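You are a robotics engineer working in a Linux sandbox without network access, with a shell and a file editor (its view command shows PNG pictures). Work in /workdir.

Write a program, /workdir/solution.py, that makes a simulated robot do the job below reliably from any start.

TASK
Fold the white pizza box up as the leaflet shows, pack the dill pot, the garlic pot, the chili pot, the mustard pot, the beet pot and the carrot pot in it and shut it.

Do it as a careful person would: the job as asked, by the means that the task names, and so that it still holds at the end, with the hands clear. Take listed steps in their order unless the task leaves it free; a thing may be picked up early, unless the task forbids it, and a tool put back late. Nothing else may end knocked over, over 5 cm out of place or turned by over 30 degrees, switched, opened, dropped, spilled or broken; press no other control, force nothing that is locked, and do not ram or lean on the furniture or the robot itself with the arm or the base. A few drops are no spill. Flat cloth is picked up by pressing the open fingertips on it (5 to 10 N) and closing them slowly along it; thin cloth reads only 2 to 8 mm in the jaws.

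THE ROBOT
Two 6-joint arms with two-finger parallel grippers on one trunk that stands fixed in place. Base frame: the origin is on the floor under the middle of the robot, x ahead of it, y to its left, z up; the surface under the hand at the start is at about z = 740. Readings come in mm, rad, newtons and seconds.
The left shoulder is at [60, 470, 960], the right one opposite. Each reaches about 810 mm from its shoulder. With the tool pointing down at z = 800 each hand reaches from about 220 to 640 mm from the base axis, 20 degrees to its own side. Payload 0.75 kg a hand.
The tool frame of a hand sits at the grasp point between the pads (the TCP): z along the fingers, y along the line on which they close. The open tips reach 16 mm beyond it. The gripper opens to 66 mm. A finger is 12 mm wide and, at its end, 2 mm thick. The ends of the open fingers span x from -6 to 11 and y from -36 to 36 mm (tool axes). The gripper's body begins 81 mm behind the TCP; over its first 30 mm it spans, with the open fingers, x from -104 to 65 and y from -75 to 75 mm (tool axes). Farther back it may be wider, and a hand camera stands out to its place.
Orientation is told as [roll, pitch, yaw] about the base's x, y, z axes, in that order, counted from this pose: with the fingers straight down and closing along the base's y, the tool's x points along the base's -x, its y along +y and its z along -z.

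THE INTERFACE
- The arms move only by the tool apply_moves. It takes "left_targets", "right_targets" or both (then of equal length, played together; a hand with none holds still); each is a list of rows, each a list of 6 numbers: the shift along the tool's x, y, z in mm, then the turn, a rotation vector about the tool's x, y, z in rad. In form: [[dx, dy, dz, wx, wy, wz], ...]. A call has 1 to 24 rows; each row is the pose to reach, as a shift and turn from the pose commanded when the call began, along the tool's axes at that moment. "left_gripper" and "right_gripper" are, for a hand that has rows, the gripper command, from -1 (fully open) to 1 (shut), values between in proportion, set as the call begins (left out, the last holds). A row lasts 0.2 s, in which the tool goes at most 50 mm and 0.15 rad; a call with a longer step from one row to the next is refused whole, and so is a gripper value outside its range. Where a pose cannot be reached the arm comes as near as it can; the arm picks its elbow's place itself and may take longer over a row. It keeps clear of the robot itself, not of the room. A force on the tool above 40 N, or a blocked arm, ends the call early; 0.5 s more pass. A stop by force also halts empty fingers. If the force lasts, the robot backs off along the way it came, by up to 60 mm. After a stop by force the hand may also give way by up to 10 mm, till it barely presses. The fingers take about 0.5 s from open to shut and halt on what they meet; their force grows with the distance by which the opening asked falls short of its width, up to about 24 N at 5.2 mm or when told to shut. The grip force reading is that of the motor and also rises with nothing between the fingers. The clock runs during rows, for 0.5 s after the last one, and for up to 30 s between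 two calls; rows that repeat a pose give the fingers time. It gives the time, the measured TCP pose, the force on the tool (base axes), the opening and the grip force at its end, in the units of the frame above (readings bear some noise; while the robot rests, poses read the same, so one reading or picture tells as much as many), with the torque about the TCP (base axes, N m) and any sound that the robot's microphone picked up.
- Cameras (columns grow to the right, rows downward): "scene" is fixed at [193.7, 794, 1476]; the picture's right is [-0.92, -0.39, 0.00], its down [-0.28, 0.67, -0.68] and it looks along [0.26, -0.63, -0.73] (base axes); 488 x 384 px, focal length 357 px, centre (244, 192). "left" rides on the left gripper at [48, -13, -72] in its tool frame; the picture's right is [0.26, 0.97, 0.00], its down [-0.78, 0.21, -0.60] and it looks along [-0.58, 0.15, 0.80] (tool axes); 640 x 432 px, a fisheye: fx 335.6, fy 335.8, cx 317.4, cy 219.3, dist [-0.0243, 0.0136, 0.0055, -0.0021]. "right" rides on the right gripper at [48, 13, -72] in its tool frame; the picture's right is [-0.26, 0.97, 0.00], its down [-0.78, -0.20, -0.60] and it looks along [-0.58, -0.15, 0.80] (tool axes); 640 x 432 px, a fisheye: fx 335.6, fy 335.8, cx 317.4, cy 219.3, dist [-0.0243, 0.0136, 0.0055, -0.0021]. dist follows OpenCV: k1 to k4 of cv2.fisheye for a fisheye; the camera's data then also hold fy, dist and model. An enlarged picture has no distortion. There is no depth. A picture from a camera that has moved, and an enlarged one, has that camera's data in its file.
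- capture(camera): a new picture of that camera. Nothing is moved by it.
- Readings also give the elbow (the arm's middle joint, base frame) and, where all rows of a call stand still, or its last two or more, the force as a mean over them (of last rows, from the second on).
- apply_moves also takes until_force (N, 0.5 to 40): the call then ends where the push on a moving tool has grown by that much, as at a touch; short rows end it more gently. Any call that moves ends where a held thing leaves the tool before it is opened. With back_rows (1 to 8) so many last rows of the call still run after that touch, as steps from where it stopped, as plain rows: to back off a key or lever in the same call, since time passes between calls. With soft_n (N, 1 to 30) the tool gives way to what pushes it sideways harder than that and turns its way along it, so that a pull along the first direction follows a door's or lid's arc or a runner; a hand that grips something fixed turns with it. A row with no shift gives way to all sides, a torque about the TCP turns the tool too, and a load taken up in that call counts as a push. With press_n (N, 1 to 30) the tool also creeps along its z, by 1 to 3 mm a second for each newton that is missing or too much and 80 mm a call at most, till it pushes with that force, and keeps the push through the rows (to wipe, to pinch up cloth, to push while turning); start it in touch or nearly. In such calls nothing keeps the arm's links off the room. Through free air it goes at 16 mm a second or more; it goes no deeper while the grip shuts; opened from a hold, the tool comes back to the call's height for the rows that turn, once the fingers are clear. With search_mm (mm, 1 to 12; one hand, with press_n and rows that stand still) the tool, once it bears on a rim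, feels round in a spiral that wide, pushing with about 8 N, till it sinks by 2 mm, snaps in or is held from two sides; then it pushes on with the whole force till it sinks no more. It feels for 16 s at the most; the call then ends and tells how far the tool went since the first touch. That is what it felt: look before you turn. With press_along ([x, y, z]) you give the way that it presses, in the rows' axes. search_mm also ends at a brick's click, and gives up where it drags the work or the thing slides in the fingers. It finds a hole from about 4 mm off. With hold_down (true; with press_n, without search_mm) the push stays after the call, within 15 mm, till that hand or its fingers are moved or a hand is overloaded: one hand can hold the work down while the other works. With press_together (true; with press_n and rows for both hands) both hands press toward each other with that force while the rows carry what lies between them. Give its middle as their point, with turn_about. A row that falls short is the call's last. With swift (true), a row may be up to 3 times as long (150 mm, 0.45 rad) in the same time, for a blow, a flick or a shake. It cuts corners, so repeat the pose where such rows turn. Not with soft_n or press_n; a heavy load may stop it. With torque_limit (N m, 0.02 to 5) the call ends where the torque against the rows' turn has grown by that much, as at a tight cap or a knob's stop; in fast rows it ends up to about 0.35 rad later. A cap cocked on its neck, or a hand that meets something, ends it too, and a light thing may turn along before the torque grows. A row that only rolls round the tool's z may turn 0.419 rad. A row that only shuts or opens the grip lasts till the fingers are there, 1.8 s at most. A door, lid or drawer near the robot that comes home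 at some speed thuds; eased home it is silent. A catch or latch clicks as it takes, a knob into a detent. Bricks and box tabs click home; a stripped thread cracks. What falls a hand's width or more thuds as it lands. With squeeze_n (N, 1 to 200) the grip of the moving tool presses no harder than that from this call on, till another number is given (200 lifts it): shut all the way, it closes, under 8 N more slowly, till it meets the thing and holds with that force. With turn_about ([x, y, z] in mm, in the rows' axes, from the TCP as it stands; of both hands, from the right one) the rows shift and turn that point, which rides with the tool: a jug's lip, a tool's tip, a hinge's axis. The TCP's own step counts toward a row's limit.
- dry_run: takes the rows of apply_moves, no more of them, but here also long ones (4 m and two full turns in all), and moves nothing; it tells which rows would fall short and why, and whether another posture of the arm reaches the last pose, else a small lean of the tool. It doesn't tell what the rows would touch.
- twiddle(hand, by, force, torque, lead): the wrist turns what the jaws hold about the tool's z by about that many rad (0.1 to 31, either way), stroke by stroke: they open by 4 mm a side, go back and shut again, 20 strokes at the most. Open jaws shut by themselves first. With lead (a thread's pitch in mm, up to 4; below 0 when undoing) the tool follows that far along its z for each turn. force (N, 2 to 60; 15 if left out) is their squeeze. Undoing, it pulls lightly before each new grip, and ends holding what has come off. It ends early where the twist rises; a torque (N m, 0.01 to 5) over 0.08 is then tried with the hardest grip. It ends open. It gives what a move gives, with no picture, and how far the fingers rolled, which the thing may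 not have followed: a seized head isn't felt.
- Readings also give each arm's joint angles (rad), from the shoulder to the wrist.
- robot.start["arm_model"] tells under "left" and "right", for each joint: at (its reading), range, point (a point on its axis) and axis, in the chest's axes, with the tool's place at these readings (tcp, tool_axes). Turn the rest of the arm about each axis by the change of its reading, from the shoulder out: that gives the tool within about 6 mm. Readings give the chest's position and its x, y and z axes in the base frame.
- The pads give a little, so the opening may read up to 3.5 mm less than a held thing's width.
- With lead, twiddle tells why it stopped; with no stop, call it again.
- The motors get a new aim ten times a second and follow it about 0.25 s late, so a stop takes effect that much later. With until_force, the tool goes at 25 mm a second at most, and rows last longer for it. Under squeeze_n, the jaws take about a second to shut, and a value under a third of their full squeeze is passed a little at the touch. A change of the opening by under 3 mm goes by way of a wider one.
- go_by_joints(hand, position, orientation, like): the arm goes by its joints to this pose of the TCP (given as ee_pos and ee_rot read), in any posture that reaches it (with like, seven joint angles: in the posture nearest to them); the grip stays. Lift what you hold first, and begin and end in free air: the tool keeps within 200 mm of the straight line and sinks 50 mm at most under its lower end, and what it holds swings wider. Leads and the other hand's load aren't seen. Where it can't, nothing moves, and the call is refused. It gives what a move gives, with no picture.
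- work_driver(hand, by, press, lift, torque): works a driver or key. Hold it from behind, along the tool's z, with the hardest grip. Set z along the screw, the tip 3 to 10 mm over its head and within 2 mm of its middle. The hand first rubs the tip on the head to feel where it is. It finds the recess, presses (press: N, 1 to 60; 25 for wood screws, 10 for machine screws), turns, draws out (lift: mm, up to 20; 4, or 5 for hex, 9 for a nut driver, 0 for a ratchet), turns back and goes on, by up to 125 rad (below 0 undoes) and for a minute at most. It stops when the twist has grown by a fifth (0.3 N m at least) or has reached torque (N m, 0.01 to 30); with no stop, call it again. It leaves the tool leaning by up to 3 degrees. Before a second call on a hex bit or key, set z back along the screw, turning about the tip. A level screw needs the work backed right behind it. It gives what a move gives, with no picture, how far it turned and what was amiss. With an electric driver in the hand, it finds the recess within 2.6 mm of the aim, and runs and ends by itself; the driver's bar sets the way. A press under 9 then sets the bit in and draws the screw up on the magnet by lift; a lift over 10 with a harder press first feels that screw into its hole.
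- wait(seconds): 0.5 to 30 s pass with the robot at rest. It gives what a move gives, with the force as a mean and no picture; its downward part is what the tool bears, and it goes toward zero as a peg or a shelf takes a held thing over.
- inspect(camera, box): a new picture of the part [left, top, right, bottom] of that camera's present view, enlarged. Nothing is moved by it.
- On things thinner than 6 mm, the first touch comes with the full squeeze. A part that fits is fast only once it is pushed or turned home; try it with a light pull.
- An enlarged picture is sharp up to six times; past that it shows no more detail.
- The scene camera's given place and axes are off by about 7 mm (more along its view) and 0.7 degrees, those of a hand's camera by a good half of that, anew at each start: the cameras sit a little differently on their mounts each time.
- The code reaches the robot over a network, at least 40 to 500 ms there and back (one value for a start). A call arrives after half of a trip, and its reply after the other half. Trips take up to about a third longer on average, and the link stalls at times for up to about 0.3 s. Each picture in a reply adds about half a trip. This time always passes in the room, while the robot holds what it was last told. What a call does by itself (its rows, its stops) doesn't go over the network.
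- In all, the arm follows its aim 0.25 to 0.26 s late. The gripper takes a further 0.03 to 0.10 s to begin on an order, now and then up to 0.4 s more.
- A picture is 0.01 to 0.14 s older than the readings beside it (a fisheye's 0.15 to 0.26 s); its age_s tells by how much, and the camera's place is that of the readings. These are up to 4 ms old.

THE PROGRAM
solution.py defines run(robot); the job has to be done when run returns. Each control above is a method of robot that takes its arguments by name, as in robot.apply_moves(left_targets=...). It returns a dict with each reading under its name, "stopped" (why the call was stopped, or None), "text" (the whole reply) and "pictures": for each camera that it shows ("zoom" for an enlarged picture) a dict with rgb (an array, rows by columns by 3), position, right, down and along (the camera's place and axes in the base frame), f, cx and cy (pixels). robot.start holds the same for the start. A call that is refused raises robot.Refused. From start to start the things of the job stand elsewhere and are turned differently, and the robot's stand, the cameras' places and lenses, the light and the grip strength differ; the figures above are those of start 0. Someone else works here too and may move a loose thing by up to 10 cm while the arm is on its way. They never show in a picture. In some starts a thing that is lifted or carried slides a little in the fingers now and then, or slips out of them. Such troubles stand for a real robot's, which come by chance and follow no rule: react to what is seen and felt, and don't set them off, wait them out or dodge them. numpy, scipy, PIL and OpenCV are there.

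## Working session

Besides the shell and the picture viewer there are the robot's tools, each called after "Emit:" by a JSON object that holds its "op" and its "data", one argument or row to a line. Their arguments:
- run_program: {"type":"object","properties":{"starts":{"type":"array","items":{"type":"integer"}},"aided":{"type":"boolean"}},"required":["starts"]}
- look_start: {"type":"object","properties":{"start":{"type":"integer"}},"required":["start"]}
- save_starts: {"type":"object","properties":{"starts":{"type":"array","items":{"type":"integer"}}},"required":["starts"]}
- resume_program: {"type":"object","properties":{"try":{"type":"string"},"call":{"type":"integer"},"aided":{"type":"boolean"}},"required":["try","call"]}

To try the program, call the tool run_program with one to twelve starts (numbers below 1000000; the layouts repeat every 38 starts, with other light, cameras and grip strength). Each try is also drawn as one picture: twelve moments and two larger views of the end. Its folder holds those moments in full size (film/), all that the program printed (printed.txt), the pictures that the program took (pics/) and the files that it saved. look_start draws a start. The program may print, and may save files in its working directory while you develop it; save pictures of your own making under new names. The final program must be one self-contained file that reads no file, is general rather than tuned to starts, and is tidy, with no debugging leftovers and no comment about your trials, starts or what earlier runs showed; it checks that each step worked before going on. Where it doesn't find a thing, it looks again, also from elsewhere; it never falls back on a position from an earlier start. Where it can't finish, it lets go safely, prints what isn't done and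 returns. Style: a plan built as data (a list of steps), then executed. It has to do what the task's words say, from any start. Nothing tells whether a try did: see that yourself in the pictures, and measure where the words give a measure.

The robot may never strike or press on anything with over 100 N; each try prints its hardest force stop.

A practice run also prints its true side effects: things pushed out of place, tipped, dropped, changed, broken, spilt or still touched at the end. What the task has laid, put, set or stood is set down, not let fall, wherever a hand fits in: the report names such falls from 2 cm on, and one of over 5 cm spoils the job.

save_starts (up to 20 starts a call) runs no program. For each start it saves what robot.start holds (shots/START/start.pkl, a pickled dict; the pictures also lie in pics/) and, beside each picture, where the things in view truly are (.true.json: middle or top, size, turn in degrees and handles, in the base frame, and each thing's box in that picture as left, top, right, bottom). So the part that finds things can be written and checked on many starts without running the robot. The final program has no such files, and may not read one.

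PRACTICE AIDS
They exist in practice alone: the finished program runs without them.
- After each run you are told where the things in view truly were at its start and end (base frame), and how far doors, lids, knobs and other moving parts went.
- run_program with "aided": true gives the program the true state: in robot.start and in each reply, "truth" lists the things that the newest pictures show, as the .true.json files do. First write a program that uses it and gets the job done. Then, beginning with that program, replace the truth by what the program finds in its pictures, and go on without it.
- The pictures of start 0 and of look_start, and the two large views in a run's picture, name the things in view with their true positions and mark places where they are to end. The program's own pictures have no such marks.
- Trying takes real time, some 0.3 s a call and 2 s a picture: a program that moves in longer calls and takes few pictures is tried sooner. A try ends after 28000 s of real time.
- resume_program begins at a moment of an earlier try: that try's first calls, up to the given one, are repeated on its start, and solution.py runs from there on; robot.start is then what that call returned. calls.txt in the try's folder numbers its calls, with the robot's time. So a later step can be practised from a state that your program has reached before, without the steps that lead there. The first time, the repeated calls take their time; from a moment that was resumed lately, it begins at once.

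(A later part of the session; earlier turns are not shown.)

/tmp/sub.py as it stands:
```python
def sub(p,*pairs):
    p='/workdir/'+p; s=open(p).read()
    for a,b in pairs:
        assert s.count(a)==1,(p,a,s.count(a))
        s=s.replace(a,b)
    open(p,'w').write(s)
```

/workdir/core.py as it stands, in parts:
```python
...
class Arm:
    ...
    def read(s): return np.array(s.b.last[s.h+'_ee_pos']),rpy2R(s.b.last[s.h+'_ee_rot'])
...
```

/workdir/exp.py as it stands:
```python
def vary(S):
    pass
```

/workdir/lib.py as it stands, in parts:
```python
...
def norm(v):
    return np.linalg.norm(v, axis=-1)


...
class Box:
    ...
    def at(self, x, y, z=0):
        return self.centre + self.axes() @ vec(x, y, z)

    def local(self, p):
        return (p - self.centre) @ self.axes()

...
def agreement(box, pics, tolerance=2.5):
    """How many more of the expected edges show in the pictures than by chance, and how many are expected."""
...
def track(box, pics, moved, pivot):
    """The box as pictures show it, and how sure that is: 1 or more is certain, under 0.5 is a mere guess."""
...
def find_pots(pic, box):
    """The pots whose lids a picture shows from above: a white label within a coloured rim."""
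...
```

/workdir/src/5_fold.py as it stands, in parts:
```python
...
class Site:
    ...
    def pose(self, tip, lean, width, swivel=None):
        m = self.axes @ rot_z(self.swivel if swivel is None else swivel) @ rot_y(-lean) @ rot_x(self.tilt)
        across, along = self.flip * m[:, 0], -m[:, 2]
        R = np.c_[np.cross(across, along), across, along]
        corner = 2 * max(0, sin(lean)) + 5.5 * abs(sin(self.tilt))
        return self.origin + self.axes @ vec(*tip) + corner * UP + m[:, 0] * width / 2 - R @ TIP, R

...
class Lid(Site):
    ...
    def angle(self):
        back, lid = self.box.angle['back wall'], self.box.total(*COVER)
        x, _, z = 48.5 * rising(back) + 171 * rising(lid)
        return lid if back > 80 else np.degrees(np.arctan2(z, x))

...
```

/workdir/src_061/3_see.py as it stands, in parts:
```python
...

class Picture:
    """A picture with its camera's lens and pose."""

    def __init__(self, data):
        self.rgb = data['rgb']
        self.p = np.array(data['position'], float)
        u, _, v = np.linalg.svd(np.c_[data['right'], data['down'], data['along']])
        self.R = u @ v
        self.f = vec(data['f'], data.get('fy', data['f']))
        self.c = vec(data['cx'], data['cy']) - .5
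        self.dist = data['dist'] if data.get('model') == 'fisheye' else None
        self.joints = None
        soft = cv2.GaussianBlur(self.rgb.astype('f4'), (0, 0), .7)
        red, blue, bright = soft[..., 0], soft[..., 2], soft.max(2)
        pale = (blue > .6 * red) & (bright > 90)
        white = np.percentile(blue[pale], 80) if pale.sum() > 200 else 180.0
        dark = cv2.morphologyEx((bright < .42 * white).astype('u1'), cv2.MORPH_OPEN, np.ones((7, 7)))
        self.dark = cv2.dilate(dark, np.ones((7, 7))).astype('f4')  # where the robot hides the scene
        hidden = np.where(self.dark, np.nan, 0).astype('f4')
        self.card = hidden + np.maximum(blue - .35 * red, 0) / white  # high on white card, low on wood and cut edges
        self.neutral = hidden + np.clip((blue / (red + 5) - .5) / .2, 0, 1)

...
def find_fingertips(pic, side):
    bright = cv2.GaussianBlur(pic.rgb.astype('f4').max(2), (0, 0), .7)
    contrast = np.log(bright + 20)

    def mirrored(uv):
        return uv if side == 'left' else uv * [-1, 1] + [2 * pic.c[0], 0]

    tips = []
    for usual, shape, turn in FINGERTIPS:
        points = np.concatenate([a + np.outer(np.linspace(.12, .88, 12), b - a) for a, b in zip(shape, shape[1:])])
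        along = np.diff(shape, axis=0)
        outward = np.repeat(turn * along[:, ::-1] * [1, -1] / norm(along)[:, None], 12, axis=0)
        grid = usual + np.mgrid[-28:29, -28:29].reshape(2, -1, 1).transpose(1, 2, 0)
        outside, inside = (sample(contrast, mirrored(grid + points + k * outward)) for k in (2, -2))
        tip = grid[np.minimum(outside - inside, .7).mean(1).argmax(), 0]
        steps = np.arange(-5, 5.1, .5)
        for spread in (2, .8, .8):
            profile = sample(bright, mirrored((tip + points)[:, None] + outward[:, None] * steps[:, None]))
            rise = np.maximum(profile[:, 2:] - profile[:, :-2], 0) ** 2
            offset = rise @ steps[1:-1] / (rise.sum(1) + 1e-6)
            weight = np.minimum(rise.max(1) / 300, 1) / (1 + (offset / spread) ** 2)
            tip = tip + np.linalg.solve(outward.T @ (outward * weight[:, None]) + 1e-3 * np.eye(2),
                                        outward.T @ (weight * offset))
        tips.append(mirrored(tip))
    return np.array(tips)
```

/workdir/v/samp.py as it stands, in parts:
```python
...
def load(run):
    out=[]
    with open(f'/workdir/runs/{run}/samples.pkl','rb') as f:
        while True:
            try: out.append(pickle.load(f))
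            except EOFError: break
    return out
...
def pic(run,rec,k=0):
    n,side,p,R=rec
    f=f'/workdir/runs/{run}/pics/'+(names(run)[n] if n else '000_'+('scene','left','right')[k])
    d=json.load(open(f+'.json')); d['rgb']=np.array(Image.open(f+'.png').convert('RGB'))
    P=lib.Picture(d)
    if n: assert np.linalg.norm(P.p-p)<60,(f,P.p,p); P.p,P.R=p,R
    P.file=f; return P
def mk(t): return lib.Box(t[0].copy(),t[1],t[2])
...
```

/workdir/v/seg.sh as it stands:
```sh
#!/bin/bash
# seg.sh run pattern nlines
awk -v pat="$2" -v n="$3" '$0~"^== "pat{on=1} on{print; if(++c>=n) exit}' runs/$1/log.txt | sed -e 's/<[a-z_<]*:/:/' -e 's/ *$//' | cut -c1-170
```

View /workdir/v/a.png

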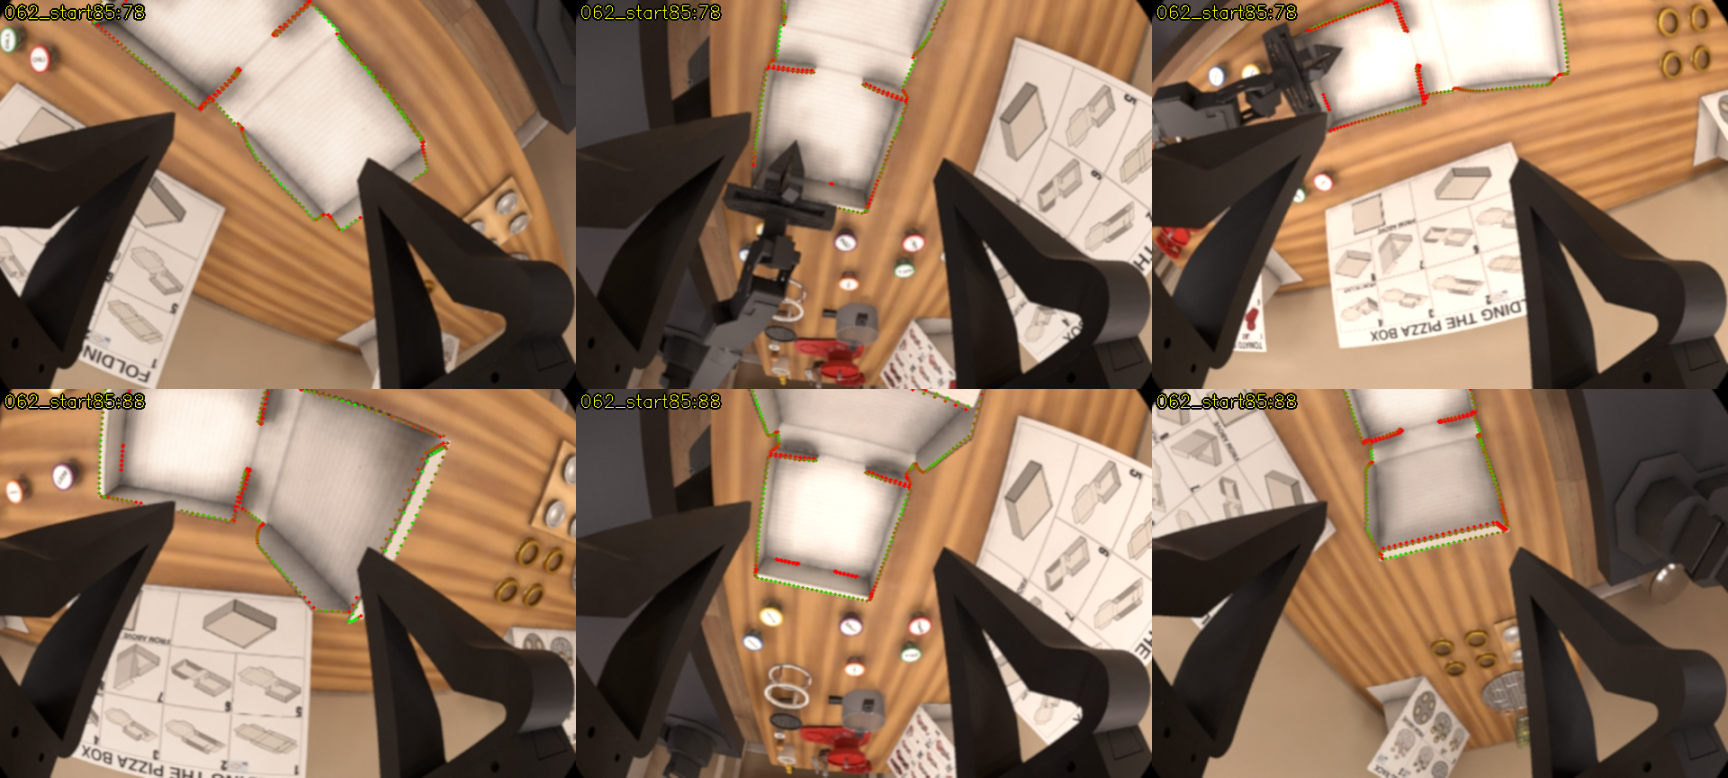

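```bash
cd /workdir; cat > v/blur.py <<'EOF'
import glob,re,os,numpy as np,cv2
from PIL import Image
def sharp(rgb):
    g=rgb.astype('f4').mean(2)
    def gm(s):
        b=cv2.GaussianBlur(g,(0,0),s); return np.hypot(*np.gradient(b))
    a,b=gm(.7),gm(2.5)
    m=(b>np.percentile(b,98))&(a>=cv2.dilate(a,np.ones((3,3)))*.93)
    r=np.median(a[m]/b[m])
    return r,np.sqrt(max((6.25+.33-r*r*(.49+.33))/(r*r-1),0))
if __name__=='__main__':
  out=[]
  for r in sorted(glob.glob('runs/06[0-2]_start*')+glob.glob('runs/059_start*')):
    fs=sorted(glob.glob(r+'/pics/*_left.png'))[::12]; fr=sorted(glob.glob(r+'/pics/*_right.png'))[::4]
    s=np.array([sharp(np.array(Image.open(f).convert('RGB')))[1] for f in fs]); sr=np.array([sharp(np.array(Image.open(f).convert('RGB')))[1] for f in fr])
    log=open(r+'/log.txt').read(); t=[float(x) for x in re.findall(r'TRACK 1 (\S+) \w+ bw,l',log)]; t2=[float(x) for x in re.findall(r'TRACK 1 (\S+) \w+ ',log)]
    out.append((np.median(s),f'{r[5:]} left {np.median(s):.2f} ±{s.std():.2f} right {np.median(sr):.2f} lid {np.median(t):.2f} all {np.median(t2):.2f} no {log.count(" no ")}'))
  for _,l in sorted(out): print(l)
EOF
python v/blur.py; ls shots | wc -l
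```

```text
062_start83 left 0.27 ±0.07 right 0.28 lid 1.92 all 1.81 no 2
060_start75 left 0.32 ±0.04 right 0.58 lid 0.73 all 1.71 no 22
062_start77 left 0.33 ±0.04 right 0.61 lid 1.70 all 1.62 no 0
061_start75 left 0.35 ±0.05 right 0.58 lid 0.85 all 1.86 no 26
059_start75 left 0.35 ±0.05 right 0.58 lid 2.48 all 1.88 no 4
062_start81 left 0.39 ±0.04 right 0.70 lid 2.34 all 1.92 no 1
060_start59 left 0.43 ±0.03 right 0.76 lid 1.18 all 1.62 no 3
061_start40 left 0.43 ±0.03 right 0.63 lid 1.83 all 1.87 no 1
062_start86 left 0.45 ±0.04 right 1.05 lid 2.30 all 1.84 no 2
059_start42 left 0.46 ±0.04 right 0.63 lid 1.66 all 1.82 no 1
059_start45 left 0.47 ±0.04 right 0.15 lid 1.91 all 1.86 no 1
061_start45 left 0.48 ±0.04 right 0.27 lid 1.98 all 1.80 no 3
060_start45 left 0.48 ±0.03 right 0.26 lid 2.12 all 1.88 no 2
059_start52 left 0.50 ±0.05 right 0.64 lid 2.45 all 1.94 no 1
061_start72 left 0.51 ±0.04 right 0.28 lid 2.27 all 1.92 no 2
060_start72 left 0.52 ±0.03 right 0.28 lid 1.59 all 1.81 no 1
059_start72 left 0.52 ±0.02 right 0.30 lid nan all 2.55 no 0
062_start79 left 0.53 ±0.06 right 0.67 lid 1.59 all 1.84 no 2
062_start80 left 0.53 ±0.03 right 0.68 lid 2.17 all 1.87 no 1
062_start87 left 0.57 ±0.03 right 0.85 lid 1.69 all 1.83 no 0
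061_start54 left 0.57 ±0.04 right 0.48 lid 1.85 all 2.00 no 2
062_start82 left 0.60 ±0.03 right 0.76 lid 1.62 all 1.77 no 2
061_start44 left 0.61 ±0.04 right 0.36 lid 1.94 all 2.02 no 1
059_start67 left 0.63 ±0.03 right 0.68 lid 1.92 all 2.20 no 3
060_start46 left 0.64 ±0.02 right 0.33 lid 1.87 all 1.92 no 2
060_start51 left 0.66 ±0.02 right 0.64 lid 2.11 all 1.93 no 0
059_start57 left 0.66 ±0.02 right 0.74 lid 1.53 all 1.99 no 1
060_start58 left 0.67 ±0.03 right 0.63 lid 1.71 all 1.85 no 4
062_start76 left 0.67 ±0.03 right 0.75 lid 1.90 all 1.90 no 1
061_start38 left 0.67 ±0.02 right 0.55 lid 1.61 all 1.85 no 1
060_start50 left 0.68 ±0.03 right 0.81 lid 1.70 all 1.98 no 1
060_start66 left 0.68 ±0.02 right 0.76 lid 1.71 all 1.81 no 1
061_start49 left 0.70 ±0.03 right 0.55 lid 2.22 all 1.96 no 2
062_start78 left 0.74 ±0.02 right 0.75 lid 1.91 all 1.99 no 1
060_start43 left 0.76 ±0.03 right 0.47 lid 2.11 all 2.10 no 1
059_start73 left 0.79 ±0.02 right 0.69 lid 1.39 all 1.69 no 4
061_start41 left 0.83 ±0.02 right 0.37 lid 1.52 all 1.66 no 4
059_start48 left 0.83 ±0.02 right 0.98 lid 1.25 all 1.62 no 5
061_start39 left 0.85 ±0.03 right 0.78 lid 1.71 all 1.78 no 4
059_start47 left 0.87 ±0.03 right 0.60 lid 1.89 all 1.95 no 1
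062_start84 left 0.88 ±0.02 right 0.79 lid 1.41 all 1.62 no 4
061_start53 left 0.90 ±0.02 right 0.72 lid 1.51 all 1.65 no 4
060_start53 left 0.90 ±0.02 right 0.75 lid 1.25 all 1.65 no 13
059_start64 left 0.91 ±0.03 right 0.89 lid 1.39 all 1.81 no 2
060_start69 left 0.95 ±0.02 right 0.43 lid 0.25 all 1.62 no 39
061_start69 left 0.96 ±0.02 right 0.43 lid 1.35 all 1.61 no 11
059_start70 left 1.05 ±0.02 right 0.54 lid 1.28 all 1.63 no 12
062_start85 left 1.12 ±0.02 right 0.29 lid 0.65 all 1.58 no 25
38
numpy/_core/fromnumeric.py:3860: RuntimeWarning: Mean of empty slice.
  return _methods._mean(a, axis=axis, dtype=dtype,
numpy/_core/_methods.py:144: RuntimeWarning: invalid value encountered in scalar divide
  ret = ret.dtype.type(ret / rcount)
```

```bash
cd /workdir; nproc; cat > /tmp/e.py <<'EOF'
import sys; sys.path.insert(0,'/tmp')
from sub import sub
sub('src/3_see.py',
('''class Picture:
    """A picture with its camera's lens and pose."""

    def __init__(self, data):
        self.rgb = data['rgb']
''','''def sharpened(rgb):
    """Undo a soft lens's blur, which shows in how little the strongest edges flatten when they are blurred further."""
    rgb = rgb.astype('f4')
    fine, coarse = (np.hypot(*np.gradient(cv2.GaussianBlur(rgb.mean(2), (0, 0), s))) for s in (.7, 2.5))
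    crest = (coarse > np.percentile(coarse, 98)) & (fine >= .93 * cv2.dilate(fine, np.ones((3, 3))))
    variance = 5.76 / max(float(np.median(fine[crest] / coarse[crest])) ** 2 - 1, 1) - .82
    return np.clip(rgb + min(max(variance - .4, 0) / 1.44, 1) * (rgb - cv2.GaussianBlur(rgb, (0, 0), 1.2)), 0, 255)


class Picture:
    """A picture with its camera's lens and pose."""

    def __init__(self, data):
        self.rgb = sharpened(data['rgb'])
'''),
("cv2.GaussianBlur(self.rgb.astype('f4'), (0, 0), .7)","cv2.GaussianBlur(self.rgb, (0, 0), .7)"),
("pic.rgb.astype('f4').max(2)","pic.rgb.max(2)"),
)
EOF
python /tmp/e.py; python build.py exp.py
cat > v/ev2.py <<'EOF'
import os; os.environ['OMP_NUM_THREADS']='1'; os.environ['OPENBLAS_NUM_THREADS']='1'
import sys,time,glob; sys.path.insert(0,'/workdir/v')
from samp import *
from multiprocessing import Pool
cv2.setNumThreads(1); np.set_printoptions(precision=2,suppress=True,linewidth=200)
real=lib.sharpened
def one(run):
    res=[]
    for mode in (0,1):
        lib.sharpened=real if mode else (lambda r:r.astype('f4'))
        out=[]; pots=[0,0,0,[]]
        for i,s in enumerate(load(run)):
            if s['kind']=='pots':
                try: P=pic(run,s['pics'][0])
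                except AssertionError: continue
                g=lib.find_pots(P,mk(s['box']))
                for n,p in g.items():
                    if n in s['truth']:
                        e=np.linalg.norm((p-s['truth'][n])[:2]); pots[0 if e<8 else 1]+=1
                        if e<8: pots[3].append(e)
                    else: pots[2]+=1
            if s['kind']!='track' or not s['truth'] or len(s['pics'])>1: continue
            try: P=[pic(run,r) for r in s['pics']]
            except AssertionError: continue
            b,sure=lib.track(mk(s['prior']),P,s['moved'],s['pivot']); t=mk(s['truth']); at=t.local(s['pivot'])
            f,x=lib.agreement(b,P)
            out.append((sure,np.linalg.norm((t.local(b.at(*at))-at)[:2]),max([abs(b.angle[n]-t.angle[n]) for n in s['moved'] if n not in('wall top','inner wall','back wall')]+[0]),f/x+.35,'lid' in s['moved']))
        o=np.array(out); ok=o[:,0]>=1
        res.append(f"{run} {mode} ok {ok.sum()}/{len(o)} pos {np.percentile(o[ok,1],[50,90,100])} ang {np.percentile(o[ok,2],[50,90,100])} fit {np.percentile(o[:,3],[0,10,50])} lid {np.median(o[o[:,4]>0,0]):.2f} pots {pots[:3]} {np.mean(pots[3]+[0]):.2f}")
    return '\n'.join(res)
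if __name__=='__main__':
    with Pool(2) as p:
        for r in p.imap(one,sys.argv[1:]): print(r,flush=True)
EOF
timeout 570 python v/ev2.py 062_start85 059_start70 061_start69 061_start53 062_start84 062_start86 062_start78 062_start77 2>&1 | grep -v Warn
```

```text
2
062_start85 0 ok 65/72 pos [0.58 1.06 5.56] ang [0.34 1.35 4.69] fit [0.41 0.54 0.66] lid 0.65 pots [14, 0, 0] 2.53
062_start85 1 ok 70/72 pos [0.61 1.2  2.91] ang [0.39 1.61 5.71] fit [0.53 0.64 0.8 ] lid 1.33 pots [14, 0, 0] 2.53
059_start70 0 ok 79/86 pos [0.76 1.44 4.76] ang [0.31 1.61 4.83] fit [0.45 0.57 0.72] lid 1.28 pots [95, 0, 0] 2.65
059_start70 1 ok 84/86 pos [0.75 1.45 4.7 ] ang [0.27 1.51 4.86] fit [0.55 0.66 0.81] lid 1.42 pots [95, 0, 0] 2.65
061_start69 0 ok 79/88 pos [0.87 1.47 3.43] ang [0.16 1.86 5.2 ] fit [0.42 0.55 0.7 ] lid 1.35 pots [70, 10, 0] 2.83
061_start69 1 ok 84/88 pos [0.87 1.46 3.42] ang [0.2  1.79 4.69] fit [0.47 0.61 0.78] lid 1.37 pots [70, 10, 0] 2.83
061_start53 0 ok 86/89 pos [1.04 1.99 3.23] ang [0.38 2.19 8.35] fit [0.53 0.61 0.77] lid 1.51 pots [65, 23, 0] 3.11
061_start53 1 ok 88/89 pos [1.05 2.06 3.21] ang [0.38 2.17 5.35] fit [0.59 0.66 0.84] lid 1.66 pots [64, 23, 0] 3.12
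062_start84 0 ok 82/85 pos [0.91 1.5  2.19] ang [0.34 1.93 4.59] fit [0.52 0.62 0.82] lid 1.40 pots [92, 0, 0] 2.14
062_start84 1 ok 82/85 pos [0.89 1.48 2.19] ang [0.34 1.44 3.91] fit [0.55 0.66 0.85] lid 1.53 pots [93, 0, 0] 2.12
062_start86 0 ok 83/85 pos [1.24 1.9  3.76] ang [0.32 1.76 3.73] fit [0.54 0.71 0.86] lid 2.30 pots [95, 0, 0] 2.07
062_start86 1 ok 83/85 pos [1.24 1.9  3.76] ang [0.32 1.76 3.73] fit [0.54 0.71 0.86] lid 2.30 pots [95, 0, 0] 2.07
062_start78 0 ok 83/84 pos [0.55 1.61 5.19] ang [0.33 1.82 3.95] fit [0.59 0.71 0.87] lid 1.91 pots [79, 0, 0] 1.07
062_start78 1 ok 83/84 pos [0.54 1.58 5.16] ang [0.3  1.84 3.98] fit [0.6  0.72 0.89] lid 2.01 pots [79, 0, 0] 1.06
062_start77 0 ok 106/106 pos [0.65 1.13 3.62] ang [0.1  1.33 7.99] fit [0.57 0.73 0.84] lid 1.70 pots [144, 2, 0] 0.78
062_start77 1 ok 106/106 pos [0.65 1.13 3.62] ang [0.1  1.33 7.99] fit [0.57 0.73 0.84] lid 1.70 pots [144, 2, 0] 0.78
```

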